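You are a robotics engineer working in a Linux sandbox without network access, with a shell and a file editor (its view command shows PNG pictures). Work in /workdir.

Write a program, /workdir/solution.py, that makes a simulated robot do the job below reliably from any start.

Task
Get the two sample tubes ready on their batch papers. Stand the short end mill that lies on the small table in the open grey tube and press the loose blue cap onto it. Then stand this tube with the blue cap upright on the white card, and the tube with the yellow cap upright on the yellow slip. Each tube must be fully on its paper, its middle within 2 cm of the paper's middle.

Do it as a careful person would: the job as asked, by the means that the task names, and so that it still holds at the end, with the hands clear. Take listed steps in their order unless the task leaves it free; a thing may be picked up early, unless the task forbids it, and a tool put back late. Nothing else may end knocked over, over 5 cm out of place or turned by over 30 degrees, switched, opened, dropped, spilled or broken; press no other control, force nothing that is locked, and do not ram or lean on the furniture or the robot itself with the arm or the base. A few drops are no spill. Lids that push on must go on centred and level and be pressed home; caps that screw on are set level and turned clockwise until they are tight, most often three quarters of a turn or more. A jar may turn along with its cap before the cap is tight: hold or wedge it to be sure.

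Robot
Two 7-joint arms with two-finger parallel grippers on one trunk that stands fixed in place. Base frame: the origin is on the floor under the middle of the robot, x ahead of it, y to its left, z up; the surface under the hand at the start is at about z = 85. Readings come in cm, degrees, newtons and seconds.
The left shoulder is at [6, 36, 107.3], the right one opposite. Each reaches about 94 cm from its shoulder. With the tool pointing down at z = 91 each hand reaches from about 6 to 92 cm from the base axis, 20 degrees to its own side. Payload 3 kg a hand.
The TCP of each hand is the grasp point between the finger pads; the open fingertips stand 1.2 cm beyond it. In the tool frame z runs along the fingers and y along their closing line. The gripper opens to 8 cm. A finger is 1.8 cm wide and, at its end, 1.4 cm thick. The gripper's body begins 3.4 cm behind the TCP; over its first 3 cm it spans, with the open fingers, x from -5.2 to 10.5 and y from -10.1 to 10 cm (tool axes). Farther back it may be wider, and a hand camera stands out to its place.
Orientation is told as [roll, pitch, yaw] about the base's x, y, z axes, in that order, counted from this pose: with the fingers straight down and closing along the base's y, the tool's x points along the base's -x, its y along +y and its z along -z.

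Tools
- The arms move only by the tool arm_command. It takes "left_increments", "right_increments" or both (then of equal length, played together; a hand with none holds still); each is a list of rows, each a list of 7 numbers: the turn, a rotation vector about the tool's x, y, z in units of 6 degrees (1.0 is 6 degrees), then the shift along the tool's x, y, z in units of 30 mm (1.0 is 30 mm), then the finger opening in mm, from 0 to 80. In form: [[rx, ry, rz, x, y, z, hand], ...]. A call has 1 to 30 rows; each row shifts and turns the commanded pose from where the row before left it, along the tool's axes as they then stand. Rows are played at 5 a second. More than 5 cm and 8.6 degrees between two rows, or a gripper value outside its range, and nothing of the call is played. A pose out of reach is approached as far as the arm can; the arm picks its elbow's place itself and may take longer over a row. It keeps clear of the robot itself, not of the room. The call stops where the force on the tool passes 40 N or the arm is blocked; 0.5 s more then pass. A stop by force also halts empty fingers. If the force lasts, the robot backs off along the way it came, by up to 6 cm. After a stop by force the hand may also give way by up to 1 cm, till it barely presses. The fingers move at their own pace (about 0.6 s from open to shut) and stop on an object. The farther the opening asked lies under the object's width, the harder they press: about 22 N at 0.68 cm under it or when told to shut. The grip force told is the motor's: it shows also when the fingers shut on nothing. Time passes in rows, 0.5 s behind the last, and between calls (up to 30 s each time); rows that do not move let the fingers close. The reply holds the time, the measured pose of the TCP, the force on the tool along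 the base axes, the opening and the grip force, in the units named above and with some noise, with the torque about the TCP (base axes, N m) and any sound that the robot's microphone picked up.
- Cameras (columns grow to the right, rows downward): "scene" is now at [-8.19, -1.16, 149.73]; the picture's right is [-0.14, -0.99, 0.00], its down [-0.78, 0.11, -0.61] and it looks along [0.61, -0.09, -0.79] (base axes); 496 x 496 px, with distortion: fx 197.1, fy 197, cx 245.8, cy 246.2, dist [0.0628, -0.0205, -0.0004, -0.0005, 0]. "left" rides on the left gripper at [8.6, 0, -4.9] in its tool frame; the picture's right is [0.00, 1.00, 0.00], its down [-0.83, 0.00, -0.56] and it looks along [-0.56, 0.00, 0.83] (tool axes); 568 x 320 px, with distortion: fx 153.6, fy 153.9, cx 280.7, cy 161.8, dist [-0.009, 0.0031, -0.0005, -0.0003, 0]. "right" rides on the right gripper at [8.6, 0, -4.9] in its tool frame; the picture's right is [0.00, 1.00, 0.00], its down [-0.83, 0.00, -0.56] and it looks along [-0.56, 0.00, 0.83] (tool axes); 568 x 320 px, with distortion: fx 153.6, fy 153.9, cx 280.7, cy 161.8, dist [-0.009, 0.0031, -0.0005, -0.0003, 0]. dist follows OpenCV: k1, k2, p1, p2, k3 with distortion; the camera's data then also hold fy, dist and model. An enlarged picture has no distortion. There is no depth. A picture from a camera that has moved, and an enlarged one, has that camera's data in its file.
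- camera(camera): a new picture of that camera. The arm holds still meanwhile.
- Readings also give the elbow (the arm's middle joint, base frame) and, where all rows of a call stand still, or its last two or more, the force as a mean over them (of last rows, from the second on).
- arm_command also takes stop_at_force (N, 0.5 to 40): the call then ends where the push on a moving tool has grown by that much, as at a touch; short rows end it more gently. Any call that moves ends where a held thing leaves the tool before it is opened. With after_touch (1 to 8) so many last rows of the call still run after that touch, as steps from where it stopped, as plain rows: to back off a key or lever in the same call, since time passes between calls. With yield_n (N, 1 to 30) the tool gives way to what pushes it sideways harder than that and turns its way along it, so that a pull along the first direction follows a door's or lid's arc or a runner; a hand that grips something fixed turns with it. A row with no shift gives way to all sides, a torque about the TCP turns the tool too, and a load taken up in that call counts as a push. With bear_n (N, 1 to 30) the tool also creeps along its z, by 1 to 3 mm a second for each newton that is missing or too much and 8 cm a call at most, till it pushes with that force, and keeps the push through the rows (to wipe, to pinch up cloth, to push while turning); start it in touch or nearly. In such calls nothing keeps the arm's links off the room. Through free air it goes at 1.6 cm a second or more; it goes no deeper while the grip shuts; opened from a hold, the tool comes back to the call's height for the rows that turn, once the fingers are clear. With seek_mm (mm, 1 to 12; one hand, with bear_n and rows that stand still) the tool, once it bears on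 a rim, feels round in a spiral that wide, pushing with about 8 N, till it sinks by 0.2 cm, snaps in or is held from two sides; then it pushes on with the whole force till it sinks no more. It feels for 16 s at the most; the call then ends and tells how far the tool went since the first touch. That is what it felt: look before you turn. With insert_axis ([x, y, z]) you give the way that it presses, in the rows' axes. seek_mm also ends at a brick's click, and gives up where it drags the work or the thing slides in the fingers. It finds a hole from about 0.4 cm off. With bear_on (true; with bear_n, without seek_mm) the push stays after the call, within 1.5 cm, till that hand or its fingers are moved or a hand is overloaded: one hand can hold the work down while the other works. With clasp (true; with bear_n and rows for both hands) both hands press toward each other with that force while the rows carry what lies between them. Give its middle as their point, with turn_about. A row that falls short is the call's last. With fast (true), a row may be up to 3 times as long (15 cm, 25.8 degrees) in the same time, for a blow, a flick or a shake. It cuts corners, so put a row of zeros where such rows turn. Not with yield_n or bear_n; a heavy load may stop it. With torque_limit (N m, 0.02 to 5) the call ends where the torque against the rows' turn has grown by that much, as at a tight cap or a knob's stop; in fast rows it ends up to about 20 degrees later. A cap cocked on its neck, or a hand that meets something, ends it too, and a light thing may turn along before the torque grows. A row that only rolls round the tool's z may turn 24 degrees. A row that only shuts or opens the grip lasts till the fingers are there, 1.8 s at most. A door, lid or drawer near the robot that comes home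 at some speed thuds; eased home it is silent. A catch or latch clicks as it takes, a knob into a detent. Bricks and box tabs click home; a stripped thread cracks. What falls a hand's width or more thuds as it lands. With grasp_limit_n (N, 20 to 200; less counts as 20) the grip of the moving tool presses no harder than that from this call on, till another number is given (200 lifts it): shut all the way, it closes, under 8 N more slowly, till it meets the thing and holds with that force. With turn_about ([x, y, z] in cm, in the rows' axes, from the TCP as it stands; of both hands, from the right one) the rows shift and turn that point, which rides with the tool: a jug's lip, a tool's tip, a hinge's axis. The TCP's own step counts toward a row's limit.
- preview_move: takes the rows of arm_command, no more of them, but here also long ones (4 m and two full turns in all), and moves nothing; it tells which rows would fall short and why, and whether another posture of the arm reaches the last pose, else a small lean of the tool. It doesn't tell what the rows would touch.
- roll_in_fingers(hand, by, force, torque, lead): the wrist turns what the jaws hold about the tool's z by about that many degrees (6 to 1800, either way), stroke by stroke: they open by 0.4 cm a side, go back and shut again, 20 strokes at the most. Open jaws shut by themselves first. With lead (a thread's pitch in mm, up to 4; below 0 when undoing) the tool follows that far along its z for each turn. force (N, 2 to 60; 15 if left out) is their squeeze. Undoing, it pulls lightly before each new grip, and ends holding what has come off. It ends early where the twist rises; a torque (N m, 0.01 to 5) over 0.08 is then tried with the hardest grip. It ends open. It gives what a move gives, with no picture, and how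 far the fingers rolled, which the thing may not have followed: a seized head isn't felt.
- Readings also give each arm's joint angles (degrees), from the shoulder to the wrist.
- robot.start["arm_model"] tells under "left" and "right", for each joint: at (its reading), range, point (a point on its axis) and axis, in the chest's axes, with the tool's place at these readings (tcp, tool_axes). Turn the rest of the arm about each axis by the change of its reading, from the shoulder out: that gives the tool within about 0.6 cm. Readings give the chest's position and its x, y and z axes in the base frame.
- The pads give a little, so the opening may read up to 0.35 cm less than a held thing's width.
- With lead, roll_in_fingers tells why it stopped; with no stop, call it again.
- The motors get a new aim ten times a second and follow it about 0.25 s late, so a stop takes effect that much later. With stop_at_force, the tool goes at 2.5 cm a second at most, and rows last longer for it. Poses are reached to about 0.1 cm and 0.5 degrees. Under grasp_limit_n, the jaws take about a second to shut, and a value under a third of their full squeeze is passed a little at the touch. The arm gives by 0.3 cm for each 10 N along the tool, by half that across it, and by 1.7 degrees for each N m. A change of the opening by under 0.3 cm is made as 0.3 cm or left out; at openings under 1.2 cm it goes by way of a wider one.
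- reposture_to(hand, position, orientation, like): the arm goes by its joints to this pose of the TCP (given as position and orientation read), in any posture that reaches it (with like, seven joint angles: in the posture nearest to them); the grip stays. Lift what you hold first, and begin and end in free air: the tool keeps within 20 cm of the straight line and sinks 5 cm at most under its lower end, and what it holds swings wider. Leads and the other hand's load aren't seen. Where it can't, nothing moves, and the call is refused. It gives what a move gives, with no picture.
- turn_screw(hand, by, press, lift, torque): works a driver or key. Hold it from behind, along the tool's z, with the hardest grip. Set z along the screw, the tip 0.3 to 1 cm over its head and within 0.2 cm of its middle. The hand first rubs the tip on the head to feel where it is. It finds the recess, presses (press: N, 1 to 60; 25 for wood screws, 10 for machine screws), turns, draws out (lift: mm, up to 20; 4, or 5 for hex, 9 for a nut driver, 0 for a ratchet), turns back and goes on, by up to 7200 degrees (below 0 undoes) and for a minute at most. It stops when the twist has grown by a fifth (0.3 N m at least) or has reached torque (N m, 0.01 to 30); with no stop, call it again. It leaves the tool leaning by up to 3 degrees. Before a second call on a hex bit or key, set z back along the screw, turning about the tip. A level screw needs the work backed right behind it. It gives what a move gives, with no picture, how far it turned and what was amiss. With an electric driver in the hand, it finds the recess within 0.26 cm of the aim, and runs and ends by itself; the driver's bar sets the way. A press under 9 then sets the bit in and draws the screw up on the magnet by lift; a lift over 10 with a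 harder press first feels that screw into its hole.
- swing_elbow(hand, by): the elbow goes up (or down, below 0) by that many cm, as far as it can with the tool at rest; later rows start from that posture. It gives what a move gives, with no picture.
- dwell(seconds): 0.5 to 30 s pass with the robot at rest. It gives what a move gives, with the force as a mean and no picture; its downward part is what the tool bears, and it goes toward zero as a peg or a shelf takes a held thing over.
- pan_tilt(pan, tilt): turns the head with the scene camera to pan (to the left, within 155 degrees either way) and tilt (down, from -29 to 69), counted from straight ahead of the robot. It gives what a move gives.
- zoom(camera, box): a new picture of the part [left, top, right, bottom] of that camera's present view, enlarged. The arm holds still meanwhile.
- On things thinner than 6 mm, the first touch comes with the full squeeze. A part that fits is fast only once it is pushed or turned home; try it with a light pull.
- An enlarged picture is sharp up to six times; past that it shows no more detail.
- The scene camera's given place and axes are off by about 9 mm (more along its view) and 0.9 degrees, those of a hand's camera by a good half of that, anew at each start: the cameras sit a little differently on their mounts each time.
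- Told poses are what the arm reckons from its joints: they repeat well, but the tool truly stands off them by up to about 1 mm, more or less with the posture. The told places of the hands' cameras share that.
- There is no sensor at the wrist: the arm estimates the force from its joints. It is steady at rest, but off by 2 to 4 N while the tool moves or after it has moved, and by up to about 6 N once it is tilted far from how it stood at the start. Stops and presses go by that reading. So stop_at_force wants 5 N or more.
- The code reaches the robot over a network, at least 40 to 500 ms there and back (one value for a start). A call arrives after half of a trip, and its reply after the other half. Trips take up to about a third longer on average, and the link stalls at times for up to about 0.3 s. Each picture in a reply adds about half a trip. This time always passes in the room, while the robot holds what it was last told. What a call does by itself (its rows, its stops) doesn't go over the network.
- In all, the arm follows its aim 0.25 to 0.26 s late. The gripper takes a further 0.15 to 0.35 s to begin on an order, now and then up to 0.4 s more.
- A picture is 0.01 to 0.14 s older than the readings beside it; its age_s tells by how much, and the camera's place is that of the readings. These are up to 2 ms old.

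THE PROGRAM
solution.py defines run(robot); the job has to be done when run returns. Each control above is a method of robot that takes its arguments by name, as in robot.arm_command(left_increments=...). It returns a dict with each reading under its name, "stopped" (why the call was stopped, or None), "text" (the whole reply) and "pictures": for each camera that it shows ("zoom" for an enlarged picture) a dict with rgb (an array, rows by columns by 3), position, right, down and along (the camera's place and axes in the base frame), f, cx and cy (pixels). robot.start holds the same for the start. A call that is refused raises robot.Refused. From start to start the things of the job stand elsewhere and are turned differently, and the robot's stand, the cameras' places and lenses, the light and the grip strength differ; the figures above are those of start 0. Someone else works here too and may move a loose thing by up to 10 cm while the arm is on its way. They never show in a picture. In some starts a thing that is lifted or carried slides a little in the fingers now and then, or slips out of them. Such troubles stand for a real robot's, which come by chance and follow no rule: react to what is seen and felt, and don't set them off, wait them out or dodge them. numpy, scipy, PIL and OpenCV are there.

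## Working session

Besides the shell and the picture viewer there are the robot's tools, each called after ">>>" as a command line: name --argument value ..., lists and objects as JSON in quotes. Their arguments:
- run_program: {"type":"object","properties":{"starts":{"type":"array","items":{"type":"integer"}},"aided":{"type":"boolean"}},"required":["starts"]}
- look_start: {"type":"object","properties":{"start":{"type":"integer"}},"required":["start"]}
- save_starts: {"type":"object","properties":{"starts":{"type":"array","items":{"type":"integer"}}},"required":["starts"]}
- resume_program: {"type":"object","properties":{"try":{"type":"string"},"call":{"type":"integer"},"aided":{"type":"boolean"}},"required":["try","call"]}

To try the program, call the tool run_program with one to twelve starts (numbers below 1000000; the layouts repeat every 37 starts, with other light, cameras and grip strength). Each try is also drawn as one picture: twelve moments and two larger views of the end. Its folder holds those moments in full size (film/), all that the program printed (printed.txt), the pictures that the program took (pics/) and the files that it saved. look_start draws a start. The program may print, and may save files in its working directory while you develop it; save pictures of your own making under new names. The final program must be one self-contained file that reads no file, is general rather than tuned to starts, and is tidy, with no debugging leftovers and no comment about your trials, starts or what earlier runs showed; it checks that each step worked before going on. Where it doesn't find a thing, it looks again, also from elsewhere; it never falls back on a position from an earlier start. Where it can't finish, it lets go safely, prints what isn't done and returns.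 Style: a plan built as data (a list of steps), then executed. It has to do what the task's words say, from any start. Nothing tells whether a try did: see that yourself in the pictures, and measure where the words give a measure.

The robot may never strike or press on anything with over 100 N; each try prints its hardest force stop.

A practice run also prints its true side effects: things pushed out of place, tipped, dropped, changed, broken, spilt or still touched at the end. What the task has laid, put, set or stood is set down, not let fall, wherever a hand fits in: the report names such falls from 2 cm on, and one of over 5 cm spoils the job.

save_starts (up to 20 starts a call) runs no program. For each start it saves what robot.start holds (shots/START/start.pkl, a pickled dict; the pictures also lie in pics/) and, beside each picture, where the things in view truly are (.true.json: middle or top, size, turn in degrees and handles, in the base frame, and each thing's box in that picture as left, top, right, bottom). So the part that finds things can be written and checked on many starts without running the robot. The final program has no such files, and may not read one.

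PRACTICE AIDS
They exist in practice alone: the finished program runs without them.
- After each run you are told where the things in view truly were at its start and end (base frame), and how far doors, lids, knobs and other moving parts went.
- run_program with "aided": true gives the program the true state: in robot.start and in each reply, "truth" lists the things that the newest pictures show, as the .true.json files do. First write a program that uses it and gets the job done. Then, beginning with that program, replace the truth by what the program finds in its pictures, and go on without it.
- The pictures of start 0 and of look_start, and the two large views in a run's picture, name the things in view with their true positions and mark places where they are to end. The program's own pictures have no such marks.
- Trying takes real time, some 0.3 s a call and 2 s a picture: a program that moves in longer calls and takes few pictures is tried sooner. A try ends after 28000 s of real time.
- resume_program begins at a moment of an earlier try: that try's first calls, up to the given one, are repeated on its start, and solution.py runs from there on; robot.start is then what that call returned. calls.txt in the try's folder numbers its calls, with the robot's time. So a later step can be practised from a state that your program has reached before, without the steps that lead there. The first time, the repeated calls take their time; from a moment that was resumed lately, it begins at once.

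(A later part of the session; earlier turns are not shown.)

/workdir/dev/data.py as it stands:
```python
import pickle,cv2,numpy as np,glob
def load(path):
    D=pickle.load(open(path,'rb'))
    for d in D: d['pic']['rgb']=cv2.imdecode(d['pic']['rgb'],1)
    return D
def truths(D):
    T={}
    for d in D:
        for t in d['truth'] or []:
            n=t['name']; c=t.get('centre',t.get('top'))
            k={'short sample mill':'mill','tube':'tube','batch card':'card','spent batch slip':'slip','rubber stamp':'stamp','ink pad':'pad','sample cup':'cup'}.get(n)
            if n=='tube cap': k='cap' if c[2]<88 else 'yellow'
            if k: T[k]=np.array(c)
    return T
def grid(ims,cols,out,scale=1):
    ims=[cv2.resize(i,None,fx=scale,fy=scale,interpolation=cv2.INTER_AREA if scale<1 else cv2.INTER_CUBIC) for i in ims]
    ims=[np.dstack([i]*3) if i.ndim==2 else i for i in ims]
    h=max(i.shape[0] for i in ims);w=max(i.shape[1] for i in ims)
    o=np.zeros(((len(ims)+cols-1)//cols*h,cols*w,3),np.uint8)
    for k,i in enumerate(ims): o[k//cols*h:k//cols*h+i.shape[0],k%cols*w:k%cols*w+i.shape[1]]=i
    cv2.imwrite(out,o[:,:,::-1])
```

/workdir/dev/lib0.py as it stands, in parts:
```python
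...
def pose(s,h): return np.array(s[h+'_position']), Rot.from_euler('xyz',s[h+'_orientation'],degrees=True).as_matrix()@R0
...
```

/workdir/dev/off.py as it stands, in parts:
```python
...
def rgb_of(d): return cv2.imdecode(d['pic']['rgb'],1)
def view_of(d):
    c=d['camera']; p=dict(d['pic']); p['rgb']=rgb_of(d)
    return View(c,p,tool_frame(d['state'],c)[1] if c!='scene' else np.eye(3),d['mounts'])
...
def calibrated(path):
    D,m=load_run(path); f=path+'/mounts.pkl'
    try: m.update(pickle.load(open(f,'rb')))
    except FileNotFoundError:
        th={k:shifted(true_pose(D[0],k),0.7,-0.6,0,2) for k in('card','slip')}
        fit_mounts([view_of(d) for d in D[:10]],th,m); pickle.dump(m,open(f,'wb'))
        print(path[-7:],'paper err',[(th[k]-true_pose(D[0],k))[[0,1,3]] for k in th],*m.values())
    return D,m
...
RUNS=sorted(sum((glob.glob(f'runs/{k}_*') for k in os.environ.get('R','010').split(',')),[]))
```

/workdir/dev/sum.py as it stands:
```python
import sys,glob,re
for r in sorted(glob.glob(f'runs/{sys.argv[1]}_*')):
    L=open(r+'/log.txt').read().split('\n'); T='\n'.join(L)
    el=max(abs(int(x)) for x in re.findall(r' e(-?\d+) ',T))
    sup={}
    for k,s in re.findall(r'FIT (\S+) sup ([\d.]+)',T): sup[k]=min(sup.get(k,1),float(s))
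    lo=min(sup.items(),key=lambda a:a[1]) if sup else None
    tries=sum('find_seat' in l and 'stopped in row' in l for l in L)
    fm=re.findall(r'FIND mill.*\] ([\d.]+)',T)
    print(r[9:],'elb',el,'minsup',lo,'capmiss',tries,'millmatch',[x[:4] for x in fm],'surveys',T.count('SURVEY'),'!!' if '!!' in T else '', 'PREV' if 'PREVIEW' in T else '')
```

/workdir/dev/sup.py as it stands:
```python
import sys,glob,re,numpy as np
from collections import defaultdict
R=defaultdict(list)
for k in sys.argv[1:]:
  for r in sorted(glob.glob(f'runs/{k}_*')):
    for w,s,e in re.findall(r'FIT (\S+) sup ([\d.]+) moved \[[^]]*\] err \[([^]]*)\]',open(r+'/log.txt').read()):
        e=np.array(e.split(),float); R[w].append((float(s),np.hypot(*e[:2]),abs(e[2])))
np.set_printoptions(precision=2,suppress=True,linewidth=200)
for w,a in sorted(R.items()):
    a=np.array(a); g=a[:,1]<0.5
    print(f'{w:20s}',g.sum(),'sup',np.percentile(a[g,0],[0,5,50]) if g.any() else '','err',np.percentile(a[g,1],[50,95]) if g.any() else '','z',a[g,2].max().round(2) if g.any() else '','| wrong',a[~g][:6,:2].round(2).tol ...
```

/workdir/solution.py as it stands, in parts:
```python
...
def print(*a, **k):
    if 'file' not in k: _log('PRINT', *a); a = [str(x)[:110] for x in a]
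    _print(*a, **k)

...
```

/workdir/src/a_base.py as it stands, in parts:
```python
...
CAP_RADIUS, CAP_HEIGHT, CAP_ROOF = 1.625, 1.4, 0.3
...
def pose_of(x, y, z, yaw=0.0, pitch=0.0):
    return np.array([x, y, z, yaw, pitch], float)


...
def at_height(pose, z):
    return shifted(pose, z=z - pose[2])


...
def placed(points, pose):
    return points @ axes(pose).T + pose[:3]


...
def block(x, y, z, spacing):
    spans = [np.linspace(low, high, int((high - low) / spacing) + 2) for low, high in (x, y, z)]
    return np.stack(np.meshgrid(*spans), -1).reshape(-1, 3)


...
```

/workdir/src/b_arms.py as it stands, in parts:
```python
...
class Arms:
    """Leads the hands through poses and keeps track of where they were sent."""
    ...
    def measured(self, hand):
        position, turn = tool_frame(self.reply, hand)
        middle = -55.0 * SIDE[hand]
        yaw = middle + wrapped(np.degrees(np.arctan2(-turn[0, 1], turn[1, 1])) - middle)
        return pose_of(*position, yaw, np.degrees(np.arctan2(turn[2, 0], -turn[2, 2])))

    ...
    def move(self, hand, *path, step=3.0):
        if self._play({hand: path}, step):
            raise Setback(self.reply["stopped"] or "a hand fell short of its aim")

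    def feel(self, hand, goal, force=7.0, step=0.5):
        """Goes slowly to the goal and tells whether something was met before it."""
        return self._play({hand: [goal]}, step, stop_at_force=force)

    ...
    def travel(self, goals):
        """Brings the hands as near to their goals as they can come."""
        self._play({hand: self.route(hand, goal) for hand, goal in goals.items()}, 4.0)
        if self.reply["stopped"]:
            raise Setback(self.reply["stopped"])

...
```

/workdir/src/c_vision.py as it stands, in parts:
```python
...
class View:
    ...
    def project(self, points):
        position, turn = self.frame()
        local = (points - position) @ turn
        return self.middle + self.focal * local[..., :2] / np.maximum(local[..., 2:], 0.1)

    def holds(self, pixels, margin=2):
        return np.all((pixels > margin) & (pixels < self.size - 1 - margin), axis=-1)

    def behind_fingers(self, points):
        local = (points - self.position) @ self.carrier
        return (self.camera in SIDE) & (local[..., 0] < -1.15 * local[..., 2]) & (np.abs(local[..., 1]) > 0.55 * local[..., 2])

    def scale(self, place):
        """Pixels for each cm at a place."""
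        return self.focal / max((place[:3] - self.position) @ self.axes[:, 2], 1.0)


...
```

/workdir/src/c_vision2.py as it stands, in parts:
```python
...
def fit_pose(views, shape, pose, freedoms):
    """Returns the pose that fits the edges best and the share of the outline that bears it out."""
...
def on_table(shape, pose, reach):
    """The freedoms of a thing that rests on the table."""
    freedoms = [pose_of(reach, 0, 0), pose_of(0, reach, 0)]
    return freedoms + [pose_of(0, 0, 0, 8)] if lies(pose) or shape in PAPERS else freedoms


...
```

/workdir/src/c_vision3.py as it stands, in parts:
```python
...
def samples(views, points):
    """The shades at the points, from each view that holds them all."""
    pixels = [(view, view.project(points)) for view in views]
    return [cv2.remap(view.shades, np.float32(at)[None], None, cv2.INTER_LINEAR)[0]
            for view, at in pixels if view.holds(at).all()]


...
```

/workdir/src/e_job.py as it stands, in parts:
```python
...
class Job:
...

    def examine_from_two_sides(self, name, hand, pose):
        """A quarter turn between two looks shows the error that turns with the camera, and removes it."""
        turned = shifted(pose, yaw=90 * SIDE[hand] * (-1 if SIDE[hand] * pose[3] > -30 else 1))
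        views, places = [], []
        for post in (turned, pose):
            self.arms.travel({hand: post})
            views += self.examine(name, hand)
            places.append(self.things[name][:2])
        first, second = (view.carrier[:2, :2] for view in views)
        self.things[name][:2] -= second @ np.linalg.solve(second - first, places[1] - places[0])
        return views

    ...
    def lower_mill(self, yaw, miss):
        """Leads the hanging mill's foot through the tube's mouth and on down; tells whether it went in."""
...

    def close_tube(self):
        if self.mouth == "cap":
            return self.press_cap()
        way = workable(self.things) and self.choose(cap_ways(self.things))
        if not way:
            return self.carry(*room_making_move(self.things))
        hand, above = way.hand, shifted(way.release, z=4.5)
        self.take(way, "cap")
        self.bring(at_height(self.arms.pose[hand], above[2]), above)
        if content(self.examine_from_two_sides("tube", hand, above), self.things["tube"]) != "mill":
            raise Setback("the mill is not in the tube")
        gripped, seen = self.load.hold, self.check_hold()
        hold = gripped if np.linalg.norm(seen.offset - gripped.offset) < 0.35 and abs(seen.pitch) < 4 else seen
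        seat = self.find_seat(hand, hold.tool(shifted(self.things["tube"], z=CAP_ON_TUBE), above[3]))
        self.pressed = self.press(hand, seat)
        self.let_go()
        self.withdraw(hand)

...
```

>>> run_program --starts '[0,2,8,10,13,19]' --aided true

```text
start 0: the program ran to its end; ended at 1028 s after 600 calls; force stops 0; side effects: none; picture: runs/013_start0/film.png
truly, at the start (base frame, cm): short sample mill middle [56.5, 7.0, 85.5], turned 90.0 degrees; tube top [58.2, 11.5, 85.4], turned 72.0 degrees; short tool tube middle [58.2, 11.5, 89.7], turned 72.0 degrees; batch card middle [68.0, -24.0, 85.0], turned 90.0 degrees; short tool tube middle [39.5, 19.4, 89.7], turned 55.0 degrees; spent batch slip middle [66.0, 20.0, 85.0], its own corners [[69.8, 13.7, 85.0], [69.8, 26.3, 85.0], [62.2, 26.3, 85.0], [62.2, 13.6, 85.0]], 100% lying open; tube cap middle [39.5, 19.4, 94.0], turned 55.0 degrees; rubber stamp middle [50.0, -27.0, 88.9], turned 90.0 degrees; tube cap middle [54.0, -14.0, 85.7], turned 90.0 degrees; ink pad middle [33.0, -22.0, 85.8], turned 90.0 degrees; emergency stop middle [64.7, -62.0, 113.0], slid to -0.0 (shut 0.0, open 0.8); sample cup middle [30.0, 0.0, 88.0], turned 90.0 degrees
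truly, at the end (base frame, cm): short sample mill middle [51.2, 0.5, 89.8], turned -30.0 degrees; tube top [51.2, 0.5, 85.4], turned 72.0 degrees; short tool tube middle [51.2, 0.5, 89.7], turned 72.0 degrees; batch card middle [68.0, -24.0, 85.0], turned 90.0 degrees; short tool tube middle [39.5, 19.4, 89.7], turned 55.0 degrees; spent batch slip middle [66.0, 20.0, 85.0], its own corners [[69.8, 13.7, 85.0], [69.8, 26.3, 85.0], [62.2, 26.3, 85.0], [62.2, 13.6, 85.0]], 100% lying open; tube cap middle [39.5, 19.4, 94.0], turned 55.0 degrees; rubber stamp middle [50.0, -27.0, 88.9], turned 90.0 degrees; ink pad middle [33.0, -22.0, 85.8], turned 90.0 degrees; tube cap middle [59.1, -20.2, 85.7], turned -1.0 degrees; sample cup middle [30.0, 0.0, 88.0], turned 90.0 degrees
truly, parts that move: emergency stop slides from 0 (shut) to 8 (open) mm: -0 at the start, -0 to -0 on the way, -0 at the end; clamp switch turns from 0 (shut) to 60 (open) degrees: 0 at the start, 0 to 0 on the way, 0 at the end
setback: stopped in row 4 (right hand): the held thing left the tool; the commanded pose is now the measured o
setback: stopped in row 5 (right hand): the held thing left the tool; the commanded pose is now the measured o
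setback: stopped in row 5 (right hand): the held thing left the tool; the commanded pose is now the measured o
setback: stopped in row 6 (right hand): the held thing left the tool; the commanded pose is now the measured o
setback: stopped in row 7 (right hand): the held thing left the tool; the commanded pose is now the measured o
setback: the cap did not go over the rim
setback: the cap did not go over the rim
setback: the cap did not go over the rim
setback: the cap did not go over the rim
setback: stopped in row 1 (right hand): the held thing left the tool; the commanded pose is now the measured o
not done: press the blue cap onto the grey tube; stand the blue-capped tube on the white card; stand the yello

start 2: the program ran to its end; ended at 349 s after 253 calls; force stops 0; side effects: none; picture: runs/013_start2/film.png
truly, at the start (base frame, cm): short sample mill middle [56.5, 7.0, 85.5], turned 90.0 degrees; tube top [37.0, -5.4, 85.4], turned -84.0 degrees; short tool tube middle [37.0, -5.4, 89.7], turned -84.0 degrees; batch card middle [68.0, -24.0, 85.0], turned 90.0 degrees; short tool tube middle [52.8, -0.1, 89.7], turned 177.0 degrees; spent batch slip middle [66.0, 20.0, 85.0], its own corners [[69.8, 13.7, 85.0], [69.8, 26.3, 85.0], [62.2, 26.3, 85.0], [62.2, 13.6, 85.0]], 100% lying open; rubber stamp middle [50.0, -27.0, 88.9], turned 90.0 degrees; tube cap middle [52.8, -0.1, 94.0], turned 177.0 degrees; tube cap middle [54.0, -14.0, 85.7], turned 90.0 degrees; ink pad middle [33.0, -22.0, 85.8], turned 90.0 degrees; sample cup middle [30.0, 0.0, 88.0], turned 90.0 degrees; emergency stop middle [64.7, -62.0, 113.0], slid to -0.0 (shut 0.0, open 0.8)
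truly, at the end (base frame, cm): short sample mill middle [68.1, -23.9, 89.9], turned 44.0 degrees; tube top [68.0, -24.0, 85.4], turned -84.0 degrees; short tool tube middle [68.0, -24.0, 89.7], turned -84.0 degrees; batch card middle [68.0, -24.0, 85.0], turned 90.0 degrees; short tool tube middle [66.0, 20.1, 89.7], turned 176.0 degrees; spent batch slip middle [66.0, 20.0, 85.0], its own corners [[69.8, 13.6, 85.0], [69.8, 26.3, 85.0], [62.2, 26.3, 85.0], [62.2, 13.6, 85.0]], 100% lying open; tube cap middle [66.0, 20.1, 94.0], turned 176.0 degrees; rubber stamp middle [50.0, -27.0, 88.9], turned 90.0 degrees; tube cap middle [68.0, -24.0, 94.1], turned 128.0 degrees; ink pad middle [33.0, -22.0, 85.8], turned 90.0 degrees
truly, parts that move: emergency stop slides from 0 (shut) to 8 (open) mm: -0 at the start, -0 to -0 on the way, -0 at the end
setback: the fingers did not close on the mill
all steps done

start 8: the program ran to its end; ended at 304 s after 224 calls; force stops 0; side effects: none; picture: runs/013_start8/film.png
truly, at the start (base frame, cm): short sample mill middle [56.4, 7.0, 85.5], turned 90.0 degrees; tube top [61.0, -12.9, 85.4], turned -121.0 degrees; short tool tube middle [61.0, -12.9, 89.7], turned -121.0 degrees; batch card middle [68.0, -24.0, 85.0], turned 90.0 degrees; short tool tube middle [43.2, 15.4, 89.7], turned -80.0 degrees; spent batch slip middle [66.0, 20.0, 85.0], its own corners [[69.8, 13.7, 85.0], [69.8, 26.4, 85.0], [62.2, 26.4, 85.0], [62.2, 13.7, 85.0]], 100% lying open; rubber stamp middle [50.0, -27.0, 88.9], turned 90.0 degrees; tube cap middle [43.2, 15.4, 94.0], turned -80.0 degrees; tube cap middle [54.0, -14.0, 85.7], turned 90.0 degrees; ink pad middle [33.0, -22.0, 85.8], turned 90.0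 degrees; sample cup middle [30.0, 0.0, 88.0], turned 90.0 degrees
truly, at the end (base frame, cm): short sample mill middle [67.9, -23.9, 89.9], turned -13.0 degrees; tube top [68.0, -23.9, 85.4], turned -121.0 degrees; short tool tube middle [68.0, -23.9, 89.7], turned -121.0 degrees; batch card middle [68.0, -24.0, 85.0], turned 90.0 degrees; short tool tube middle [65.9, 20.2, 89.7], turned -80.0 degrees; spent batch slip middle [66.0, 20.1, 85.0], its own corners [[69.8, 13.7, 85.0], [69.8, 26.4, 85.0], [62.2, 26.4, 85.0], [62.2, 13.7, 85.0]], 100% lying open; tube cap middle [65.9, 20.2, 94.0], turned -80.0 degrees; tube cap middle [68.0, -23.9, 94.1], turned 136.0 degrees; rubber stamp middle [50.0, -27.0, 88.9], turned 90.0 degrees; ink pad middle [33.0, -22.0, 85.8], turned 90.0 degrees
truly, parts that move: clamp switch turns from 0 (shut) to 60 (open) degrees: 0 at the start, 0 to 0 on the way, 0 at the end
setback: stopped in row 5 (left hand): the held thing left the tool; the commanded pose is now the measured on
all steps done

start 10: the program ran to its end; ended at 282 s after 199 calls; force stops 0; side effects: none; picture: runs/013_start10/film.png
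truly, at the start (base frame, cm): short sample mill middle [61.4, 7.0, 85.5], turned 90.0 degrees; tube top [80.4, -3.3, 85.4], turned 113.0 degrees; short tool tube middle [80.4, -3.3, 89.7], turned 113.0 degrees; batch card middle [73.0, -24.0, 85.0], turned 90.0 degrees; short tool tube middle [52.8, 7.3, 89.7], turned 177.0 degrees; spent batch slip middle [71.0, 20.0, 85.0], its own corners [[74.8, 13.7, 85.0], [74.8, 26.4, 85.0], [67.2, 26.4, 85.0], [67.2, 13.7, 85.0]], 100% lying open; tube cap middle [52.8, 7.3, 94.0], turned 177.0 degrees; rubber stamp middle [55.0, -27.0, 88.9], turned 90.0 degrees; emergency stop middle [69.7, -62.0, 113.0], slid to -0.0 (shut 0.0, open 0.8); tube cap middle [59.0, -14.0, 85.7], turned 90.0 degrees; ink pad middle [38.0, -22.0, 85.8], turned 90.0 degrees; sample cup middle [35.0, 0.0, 88.0], turned 90.0 degrees
truly, at the end (base frame, cm): short sample mill middle [72.9, -24.1, 89.9], turned 6.0 degrees; tube top [73.0, -24.1, 85.4], turned 113.0 degrees; short tool tube middle [73.0, -24.1, 89.7], turned 113.0 degrees; batch card middle [73.0, -24.0, 85.0], turned 90.0 degrees; short tool tube middle [71.1, 20.1, 89.7], turned 176.0 degrees; spent batch slip middle [71.0, 20.0, 85.0], its own corners [[74.8, 13.7, 85.0], [74.8, 26.4, 85.0], [67.2, 26.4, 85.0], [67.2, 13.7, 85.0]], 100% lying open; tube cap middle [71.1, 20.1, 94.0], turned 176.0 degrees; tube cap middle [73.0, -24.1, 94.1], turned 120.0 degrees; rubber stamp middle [55.0, -27.0, 88.9], turned 90.0 degrees; ink pad middle [38.0, -22.0, 85.8], turned 90.0 degrees
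truly, parts that move: emergency stop slides from 0 (shut) to 8 (open) mm: -0 at the start, -0 to -0 on the way, -0 at the end
all steps done

start 13: the program ran to its end; ended at 490 s after 263 calls; force stops 0; side effects: none; picture: runs/013_start13/film.png
truly, at the start (base frame, cm): short sample mill middle [56.5, -3.0, 85.5], turned 90.0 degrees; tube top [36.5, -19.4, 85.4], turned 180.0 degrees; short tool tube middle [36.5, -19.4, 89.7], turned 180.0 degrees; batch card middle [68.0, -34.0, 85.0], turned 90.0 degrees; short tool tube middle [55.4, 0.4, 89.7], turned 12.0 degrees; spent batch slip middle [66.0, 10.0, 85.0], its own corners [[69.8, 3.7, 85.0], [69.8, 16.4, 85.0], [62.2, 16.4, 85.0], [62.2, 3.7, 85.0]], 100% lying open; rubber stamp middle [50.0, -37.0, 88.9], turned 90.0 degrees; tube cap middle [54.0, -24.0, 85.7], turned 90.0 degrees; ink pad middle [33.0, -32.0, 85.8], turned 90.0 degrees; tube cap middle [55.4, 0.4, 94.0], turned 12.0 degrees; sample cup middle [30.0, -10.0, 88.0], turned 90.0 degrees; bottle cap middle [36.0, -78.0, 98.0], turned 90.0 degrees; bath concentrate bottle middle [36.0, -78.0, 91.7], turned 90.0 degrees
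truly, at the end (base frame, cm): short sample mill middle [67.9, -33.7, 89.9], turned 16.0 degrees; tube top [68.0, -33.9, 85.4], turned 178.0 degrees; short tool tube middle [68.0, -33.9, 89.7], turned 178.0 degrees; batch card middle [68.0, -34.0, 85.0], turned 90.0 degrees; short tool tube middle [66.0, 10.0, 89.7], turned 13.0 degrees; spent batch slip middle [66.0, 10.0, 85.0], its own corners [[69.9, 3.7, 85.0], [69.7, 16.4, 85.0], [62.1, 16.3, 85.0], [62.3, 3.6, 85.0]], 100% lying open; tube cap middle [66.0, 10.0, 94.0], turned 13.0 degrees; rubber stamp middle [50.0, -37.0, 88.9], turned 90.0 degrees; tube cap middle [68.0, -33.9, 94.1], turned 120.0 degrees; ink pad middle [33.0, -32.0, 85.8], turned 90.0 degrees
setback: stopped in row 5 (left hand): the held thing left the tool; the commanded pose is now the measured on
all steps done

start 19: the program ran to its end; ended at 305 s after 194 calls; force stops 0; side effects: none; picture: runs/013_start19/film.png
truly, at the start (base frame, cm): short sample mill middle [61.5, -3.0, 85.5], turned 90.0 degrees; tube top [68.8, -24.3, 85.4], turned 126.0 degrees; short tool tube middle [68.8, -24.3, 89.7], turned 126.0 degrees; batch card middle [73.0, -34.0, 85.0], turned 90.0 degrees; short tool tube middle [44.4, -8.2, 89.7], turned -140.0 degrees; spent batch slip middle [71.0, 10.0, 85.0], its own corners [[74.8, 3.7, 85.0], [74.8, 16.3, 85.0], [67.2, 16.3, 85.0], [67.2, 3.6, 85.0]], 100% lying open; rubber stamp middle [55.0, -37.0, 88.9], turned 90.0 degrees; ink pad middle [38.0, -32.0, 85.8], turned 90.0 degrees; tube cap middle [59.0, -24.0, 85.7], turned 90.0 degrees; emergency stop middle [69.7, -72.0, 113.0], slid to -0.0 (shut 0.0, open 0.8); tube cap middle [44.4, -8.2, 94.0], turned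 -140.0 degrees; bottle cap middle [41.0, -78.0, 98.0], turned 90.0 degrees; sample cup middle [35.0, -10.0, 88.0], turned 90.0 degrees
truly, at the end (base frame, cm): short sample mill middle [73.4, -34.4, 89.9], turned -154.0 degrees; tube top [73.0, -34.1, 85.4], turned 135.0 degrees; short tool tube middle [73.0, -34.1, 89.7], turned 135.0 degrees; batch card middle [73.0, -34.0, 85.0], turned 90.0 degrees; short tool tube middle [70.7, 10.1, 89.7], turned -139.0 degrees; spent batch slip middle [71.0, 10.0, 85.0], its own corners [[74.8, 3.6, 85.0], [74.8, 16.3, 85.0], [67.2, 16.4, 85.0], [67.2, 3.7, 85.0]], 100% lying open; tube cap middle [70.7, 10.1, 94.0], turned -139.0 degrees; rubber stamp middle [55.0, -37.0, 88.9], turned 90.0 degrees; tube cap middle [73.0, -34.1, 94.1], turned 30.0 degrees; ink pad middle [38.0, -32.0, 85.8], turned 90.0 degrees
truly, parts that move: emergency stop slides from 0 (shut) to 8 (open) mm: -0 at the start, -0 to -0 on the way, -0 at the end
all steps done
```

```bash
cd /workdir && grep -E "close_tube|PRINT|TWO|hold:cap" runs/013_start0/log.txt | grep -vE "find_seat|choose|SWING|just_over" | sed 's/ F \[[^,]*,[^,]*,/ F/; s#close_tube##; s/examine_from_two_sides/two/' | dev/sq 140 | cut -d' ' -f1,3- | grep -E "PRINT|TWO|hold:cap|cap\[" | head -70
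```

```text
[113 TWO cap err [0.05 0.02 0.] tilt 0
[120 /take:cap r [53.94 -14.05 88.79] [-0. 0. 30.] F 0.5] w 3.2 22.2 e-29 cap[54. -14. 88.3]t0
[121 r [53.93 -14.07 96.7] [-0. 0. 30.] F 2.0] w 0.0 17.5 e-32 ['row 4: the held thing left the tool] cap[54.5 -13.8 85.7]t0
[121 PRINT setback: row 4: the held thing left the tool; the commanded pose is now the measured one
[141 TWO cap err [0.09 0.03 0.] tilt 0
[148 /take:cap r [54.36 -13.85 88.72] [-0. -0. 30.] F -0.7] w 3.2 21.7 e-31 cap[54.4 -13.8 88.1]t1
[149 r [54.39 -13.85 98.66] [0. 0. 30.] F -1.8] w 0.0 17.5 e-32 ['row 5: the held thing left the tool] cap[53.9 -13.5 85.7]t0
[149 PRINT setback: row 5: the held thing left the tool; the commanded pose is now the measured one
[166 TWO cap err [-0.07 0.04 0.] tilt 0
[173 /take:cap r [53.8 -13.52 88.76] [0. -0. 120.] F -0.4] w 0.0 16.3 e-31 ['row 5: the held thing left the tool] cap[53.8 -13.4 85.7
[173 PRINT setback: row 5: the held thing left the tool; the commanded pose is now the measured one
[189 TWO cap err [-0.09 0.07 0.] tilt 0
[196 /take:cap r [53.7 -13.32 88.81] [0. 0. 120.] F -1.2] w 3.15 22.1 e-32 cap[53.7 -13.3 88.3]t1
[197 r [53.59 -13.13 99.03] [0. 0. 120.] F 0.1] w 1.85 0.0 e-32 ['row 6: the held thing left the tool] cap[53.6 -13.3 85.9]t0
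[197 PRINT setback: row 6: the held thing left the tool; the commanded pose is now the measured one
[212 TWO cap err [0.01 0.1 0.] tilt 0
[219 /take:cap r [53.55 -13.36 88.72] [-0. -0. 120.] F 1.0] w 3.15 22.0 e-35 cap[53.5 -13.4 88.1]t0
[220 r [52.9 -10.32 99.12] [-0. 0. 110.] F 0.7] w 0.0 17.9 e-33 ['heard: thud', 'row 7: the held thing left the tool] cap[60. -20.7 8
[220 PRINT setback: row 7: the held thing left the tool; the commanded pose is now the measured one
[238 TWO cap err [0.03 0.08 0.] tilt 180
[244 /take:cap r [59.88 -20.75 86.27] [-0. 0. 75.] F 2.1] w 3.2 22.2 e-39 cap[59.9 -20.8 85.7]t180
[245 /take:cap r [59.89 -20.75 88.8] [-0. 0. 75.] F 0.9] w 3.2 21.8 e-38 cap[59.9 -20.8 88.2]t180
[246 r [52.97 -4.56 99.01] [0. 0. 75.] F -1.2] w 3.2 21.6 e-33 cap[53. -4.6 98.5]t179
[247 r [51.07 -0.09 99.07] [0. 0. 75.] F -1.5] w 3.2 21.7 e-32 cap[51.1 -0.1 98.5]t179
[248 /two:tube r [51.04 0.01 99.02] [-0. 0. -15.] F -0.1] w 3.2 21.6 e-31 cap[51. 0. 98.4]t179
[250 /two:tube r [51.1 -0.11 99.06] [-0. -0. 75.] F 1.5] w 3.17 21.1 e-32 cap[51.1 -0.1 98.5]t180
[251 TWO tube err [-0. 0.04 0.] tilt 0
[252 FIT hold:cap sup 0.85 moved [-0.11 -0.17 0.08 0. 4.2] err [-0.1 -0.13 0.07] tilt 180 seen 4
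[303 PRINT setback: the cap did not go over the rim
[323 TWO cap err [0.04 0.08 0.] tilt 180
[331 /take:cap r [59.89 -20.58 88.74] [0. -0. 75.] F 1.0] w 3.15 22.1 e-40 cap[59.9 -20.6 88.1]t179
[332 r [53.12 -4.53 99.03] [-0. 0. 75.] F 0.8] w 3.15 21.9 e-34 cap[53.1 -4.5 98.5]t180
[333 r [51.13 0.09 99.05] [0. 0. 75.] F 0.1] w 3.15 21.8 e-33 cap[51.1 0.1 98.5]t180
[337 TWO tube err [0.02 0.04 0.] tilt 0
[338 FIT hold:cap sup 0.89 moved [-0.08 -0.14 0.09 0. 3.9] err [-0.12 -0.16 0.11] tilt 180 seen 4
[389 PRINT setback: the cap did not go over the rim
[408 TWO cap err [-0.05 0.08 0.1] tilt 176
[414 /take:cap r [60.02 -20.46 86.36] [0. -0. 75.] F 0.2] w 3.15 21.7 e-21 cap[60. -20.4 85.7]t180
[415 /take:cap r [60. -20.45 88.84] [0. 0. 75.] F 0.9] w 3.15 21.8 e-21 cap[60. -20.4 88.2]t179
[416 r [53.12 -4.45 99.14] [0. 0. 75.] F -0.2] w 3.15 21.2 e-24 cap[53.1 -4.4 98.2]t179
[417 r [51.12 0.15 99.06] [0. -0. 75.] F 1.5] w 3.12 21.7 e-22 cap[51.1 0.2 98.]t180
[418 /two:tube r [51.22 0.08 99.08] [0. -0. -15.] F 0.5] w 3.12 22.6 e-19 cap[51.2 0.1 98.]t180
[420 /two:tube r [51.19 0.11 99.1] [-0. 0. 75.] F -2.3] w 3.1 21.9 e-22 cap[51.2 0.1 97.6]t180
[421 TWO tube err [0.02 0.08 0.] tilt 0
[422 FIT hold:cap sup 0.94 moved [-0.06 0.05 -0.93 0. 2.97] err [-0.06 0.09 -0.] tilt 180 seen 3
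[473 PRINT setback: the cap did not go over the rim
[496 TWO cap err [0. 0.03 0.] tilt 180
[503 /take:cap r [59.89 -20.47 88.77] [0. -0. 75.] F 0.1] w 3.15 22.7 e-24 cap[59.9 -20.5 88.2]t180
[504 r [53.88 -5.98 99.09] [0. -0. 75.] F 1.1] w 3.15 22.0 e-26 cap[53.9 -6. 98.5]t180
[505 r [51.23 0.27 99.1] [0. -0. 75.] F 0.4] w 3.15 22.0 e-24 cap[51.2 0.3 98.5]t180
[508 /two:tube r [51.26 0.18 99.09] [0. 0. 74.] F 0.8] w 3.15 22.6 e-24 cap[51.3 0.2 98.4]t179
[509 TWO tube err [0.05 -0.01 0.] tilt 0
[510 FIT hold:cap sup 0.88 moved [-0.05 -0.06 -0.02 0. 3.92] err [-0.1 -0.11 0.1] tilt 179 seen 4
[561 PRINT setback: the cap did not go over the rim
[583 TWO cap err [-0.03 0.1 0.1] tilt 177
[589 /take:cap r [59.97 -20.47 86.36] [0. 0. 75.] F 0.4] w 3.15 21.3 e-23 cap[60. -20.4 85.7]t180
[590 /take:cap r [59.97 -20.5 88.76] [0. 0. 75.] F 1.5] w 3.15 0.1 e-24 cap[59.2 -20.2 85.9]t173
[591 r [59.96 -20.46 89.29] [0. 0. 75.] F 1.3] w 0.0 16.8 e-24 ['row 1: the held thing left the tool] cap[59.1 -20.2 85.7]t180
[591 PRINT setback: row 1: the held thing left the tool; the commanded pose is now the measured one
[600 PRINT not done: press the blue cap onto the grey tube; stand the blue-capped tube on the white card; stand the yellow-capped tu
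```

```bash
cd /workdir && cat > dev/t23.py <<'E'
exec(open('dev/off.py').read())
D,m=calibrated('runs/013_start0'); ims=[]
def crop(d,r=2.6):
    v=view_of(d); c=d['truth']['cap'][0]; u=v.project(c); k=r*v.scale(c)
    if not v.holds(u): return None
    return cv2.resize(cv2.getRectSubPix(rgb_of(d),(int(2*k),int(2*k)),tuple(map(float,u))),(160,160),interpolation=cv2.INTER_CUBIC)
for lo,hi in ((190,213),(221,239),(304,324)):
    row=[crop(d) for d in D if lo<=d['n']<=hi]; row=[r for r in row if r is not None][-6:]
    ims+=row+[np.zeros((160,160,3),np.uint8)]*(6-len(row))
montage(ims,6,'dev/m.png',1)
E
python3 dev/t23.py
```

```text
(no output)
```

View /workdir/dev/m.png

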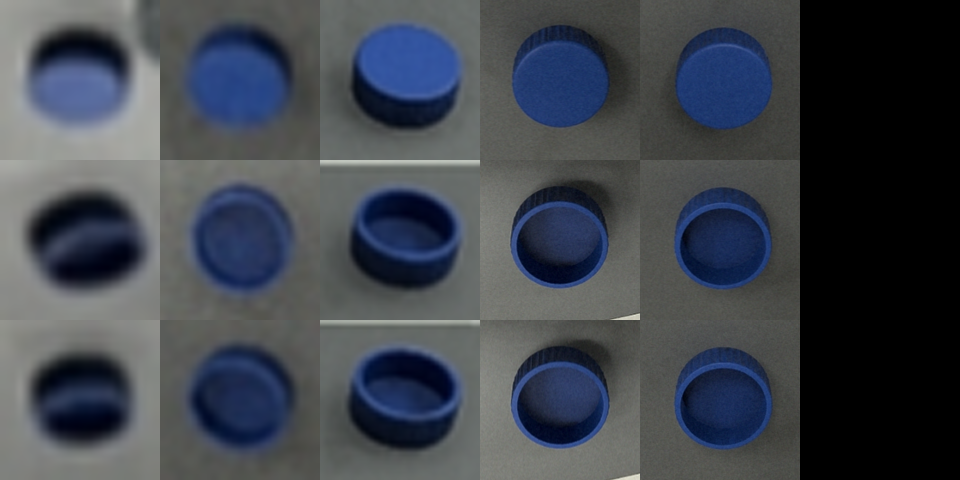

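```bash
cd /workdir && cat src/a_base.py src/b_arms.py > solution.py && cat >> solution.py <<'E'
def run(robot):
    arms = Arms(robot); h = "right"
    arms.travel({"left": pose_of(40, 35, 120), h: pose_of(45.5, -1, 100, -90)})
    arms.opening[h] = 3.2
    out = []
    for p in (0, -20, -25, -30, -35, -40, 35, 45, 50, 55, 60, 65):
        try:
            arms.move(h, pose_of(45.5, -1, 92, -90, p), pose_of(45.5, -1, 90.5, -90, p))
            arms.feel(h, pose_of(45.5, -1, 85.5, -90, p), force=5.0, step=0.15)
            out.append((p, round(arms.measured(h)[2] - 85, 2), round(1.2*np.cos(np.radians(p))+0.9*abs(np.sin(np.radians(p))), 2)))
            arms.move(h, at_height(arms.pose[h], 92))
        except Setback as e:
            out.append((p, str(e)[:50]))
    print([tuple(map(lambda v: v if isinstance(v, str) else float(v), o)) for o in out])
E
```

```text
(no output)
```

>>> run_program --starts '[0]' --aided true

```text
start 0: the program ran to its end; ended at 121 s after 39 calls; force stops 0; side effects: none; picture: runs/014_start0/film.png
truly, at the start (base frame, cm): short sample mill middle [56.5, 7.0, 85.5], turned 90.0 degrees; tube top [58.2, 11.5, 85.4], turned 72.0 degrees; short tool tube middle [58.2, 11.5, 89.7], turned 72.0 degrees; batch card middle [68.0, -24.0, 85.0], turned 90.0 degrees; short tool tube middle [39.5, 19.4, 89.7], turned 55.0 degrees; spent batch slip middle [66.0, 20.0, 85.0], its own corners [[69.8, 13.7, 85.0], [69.8, 26.3, 85.0], [62.2, 26.3, 85.0], [62.2, 13.6, 85.0]], 100% lying open; tube cap middle [39.5, 19.4, 94.0], turned 55.0 degrees; rubber stamp middle [50.0, -27.0, 88.9], turned 90.0 degrees; tube cap middle [54.0, -14.0, 85.7], turned 90.0 degrees; ink pad middle [33.0, -22.0, 85.8], turned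 90.0 degrees; emergency stop middle [64.7, -62.0, 113.0], slid to -0.0 (shut 0.0, open 0.8); sample cup middle [30.0, 0.0, 88.0], turned 90.0 degrees
truly, at the end (base frame, cm): short sample mill middle [56.5, 7.0, 85.5], turned 90.0 degrees; tube top [58.2, 11.5, 85.4], turned 72.0 degrees; short tool tube middle [58.2, 11.5, 89.7], turned 72.0 degrees; batch card middle [68.0, -24.0, 85.0], turned 90.0 degrees; short tool tube middle [39.5, 19.4, 89.7], turned 55.0 degrees; spent batch slip middle [66.0, 20.0, 85.0], its own corners [[69.8, 13.7, 85.0], [69.8, 26.3, 85.0], [62.2, 26.3, 85.0], [62.2, 13.6, 85.0]], 100% lying open; sample cup middle [30.0, 0.0, 88.0], turned 90.0 degrees; tube cap middle [54.0, -14.0, 85.7], turned 90.0 degrees; tube cap middle [39.5, 19.4, 94.0], turned 55.0 degrees; ink pad middle [33.0, -22.0, 85.8], turned 90.0 degrees; rubber stamp middle [50.0, -27.0, 88.9], turned 90.0 degrees
truly, parts that move: emergency stop slides from 0 (shut) to 8 (open) mm: -0 at the start, -0 to -0 on the way, -0 at the end
[(0.0, 1.25, 1.2), (-20.0, 1.47, 1.44), (-25.0, 1.52, 1.47), (-30.0, 1.53, 1.49), (-35.0, 1.53, 1.5), (-40.0, 2.37, 1.5), (35.0, 1.51, 1.5), (45.0, 1.5, 1.48), (50.0, 1.49, 1.46), (55.0, 1.69, 1.43), (60.0, 2.31, 1.38), (65.0, 2.83, 1.32)]
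```

```bash
cd /workdir && cat > dev/t24.py <<'E'
exec(open('dev/off.py').read())
def surveys(D):
    S=[d for d in D if d['name'].endswith('survey/table_views')]
    return [S[i:i+4] for i in range(0,len(S),4)]
R={}; sup={}
pts=block((-1.5,1.5),(-1.5,1.5),(0,0),0.15); pts=pts[np.hypot(*pts.T[:2])<1.25]-[0,0,CAP_HEIGHT/2]
for r in RUNS:
    D,m=calibrated(r)
    for S in surveys(D)[:(14 if r.endswith('013_start0') else 2)]:
        c,_,tilt=S[-1]['truth']['cap']
        if c[2]>87: continue
        V=[view_of(d) for d in S]; tp=pose_of(*c); p,s=fit_pose(V,'cap',tp,on_table('cap',tp,0.8)); sup.setdefault(tilt>90,[]).append(s)
        for v in V:
            if v.behind_fingers(p[:3]): continue
            for x in samples([v],placed(pts,p)):
                cos=(v.position-p[:3])[2]/np.linalg.norm(v.position-p[:3])
                R.setdefault((tilt>90,'scene' if v.camera=='scene' else 'near' if cos>0.8 else 'far'),[]).append(np.ptp(np.percentile(x[:,0],(10,90))))
for k,a in sorted(R.items()): print(k,len(a),np.percentile(a,[0,10,50,90,100]))
for k,a in sup.items(): print(k,len(a),np.percentile(a,[0,10,50,90,100]))
E
R=010,012,013 python3 dev/t24.py | grep -v "paper err"
```

```text
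(False, 'far') 56 [0.04 0.05 0.06 0.1  0.67]
(False, 'near') 65 [0.02 0.03 0.04 0.07 0.09]
(False, 'scene') 66 [0.02 0.02 0.03 0.06 0.07]
(True, 'far') 4 [1.45 1.54 1.75 2.   2.1 ]
(True, 'near') 6 [0.21 0.23 0.64 0.96 1.02]
(True, 'scene') 6 [1.26 1.28 1.3  1.33 1.35]
False 65 [0.8  0.92 1.   1.   1.  ]
True 6 [0.89 0.9  0.93 0.95 0.97]
```

```bash
cd /workdir && python3 dev/sup.py 013; grep -hE "hold:mill|FIT examine:tube|lower_mill" runs/013_start{0,2,8,10,13,19}/log.txt | grep -A1 "hold:mill" | grep -E "hold:mill" | dev/sq 150 | cut -d' ' -f4-; grep -h -B12 "did not close" runs/013_start2/log.txt | sed 's/ F \[[^,]*,[^,]*,/ F/' | dev/sq 140 | cut -d' ' -f1,3- | grep -E "mill\[|FIT|w 0"; python3 dev/sum.py 013; grep -c "lower_mill.*stopped" runs/013*/log.txt
```

```text
examine:cap          30 sup [0.97 0.99 1.  ] err [0.09 0.13] z 0.1 | wrong []
examine:card         5 sup [0.86 0.86 0.87] err [0.08 0.12] z 0.0 | wrong []
examine:mill         9 sup [0.57 0.58 0.68] err [0.17 0.23] z 0.0 | wrong []
examine:slip         5 sup [0.87 0.87 0.88] err [0.19 0.32] z 0.0 | wrong []
examine:tube         57 sup [0.48 0.59 0.82] err [0.09 0.24] z 0.0 | wrong []
examine:yellow       21 sup [0.54 0.65 0.85] err [0.15 0.26] z 0.0 | wrong []
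hold:cap             9 sup [0.82 0.83 0.86] err [0.11 0.19] z 0.12 | wrong []
hold:capped          10 sup [0.81 0.82 0.91] err [0.1  0.17] z 0.1 | wrong []
hold:mill            6 sup [0.64 0.65 0.73] err [0.16 0.31] z 0.66 | wrong []
hold:tube            12 sup [0.73 0.76 0.88] err [0.1 0.2] z 0.1 | wrong []
hold:yellow          14 sup [0.76 0.78 0.84] err [0.18 0.29] z 0.16 | wrong []
hold:mill sup 0.84 moved [0.14 -0.3 -0.13 0. 0.56] err [0.19 -0.25 0.15] tilt 0 seen 1
hold:mill sup 0.69 moved [0.09 0.19 0.52 0. 2.03] err [0.12 0.18 0.51] tilt 0 seen 2
hold:mill sup 0.74 moved [0.02 0.16 0.57 0. 1.93] err [-0.03 0.1 0.42] tilt 0 seen 2
hold:mill sup 0.81 moved [-0.09 -0.04 0.25 0. 1.03] err [-0.09 0.04 0.2] tilt 0 seen 1
hold:mill sup 0.64 moved [-0.03 -0.03 0.77 0. 2.05] err [-0.07 0.02 0.66] tilt 179 seen 2
hold:mill sup 0.73 moved [-0.16 0.27 -0.54 0. -1.78] err [-0.17 0.26 -0.62] tilt 0 seen -2
[95 FIT examine:mill sup 0.60 moved [-0.05 -0.12 0. 0.49 0.] err [-0.05 0.13 0.] tilt 90
[97 fill/take:mill l [60.36 7.13 87.36] [0. 0. -179.] F -0.8] w 2.99 0.0 e26 mill[58.9 1.3 85.5]t90
[101 fill/take:mill l [60.4 7.23 86.29] [0. 0. -180.] F -0.4] w 0.0 30.5 e26 
start0 elb 53 minsup ('examine:tube', 0.59) capmiss 100 millmatch ['0.86'] surveys 13  
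start10 elb 45 minsup ('examine:yellow', 0.69) capmiss 3 millmatch ['0.75'] surveys 6  
start13 elb 49 minsup ('examine:tube', 0.48) capmiss 3 millmatch ['0.87', '0.72'] surveys 8  
start19 elb 43 minsup ('examine:yellow', 0.54) capmiss 0 millmatch ['0.87'] surveys 6  
start2 elb 43 minsup ('examine:tube', 0.52) capmiss 1 millmatch ['0.89', '0.91'] surveys 8  
start8 elb 44 minsup ('examine:mill', 0.59) capmiss 1 millmatch ['0.89', '0.9'] surveys 7  
runs/013_start0/log.txt:0
runs/013_start10/log.txt:0
runs/013_start13/log.txt:0
runs/013_start19/log.txt:0
runs/013_start2/log.txt:0
runs/013_start8/log.txt:0
```

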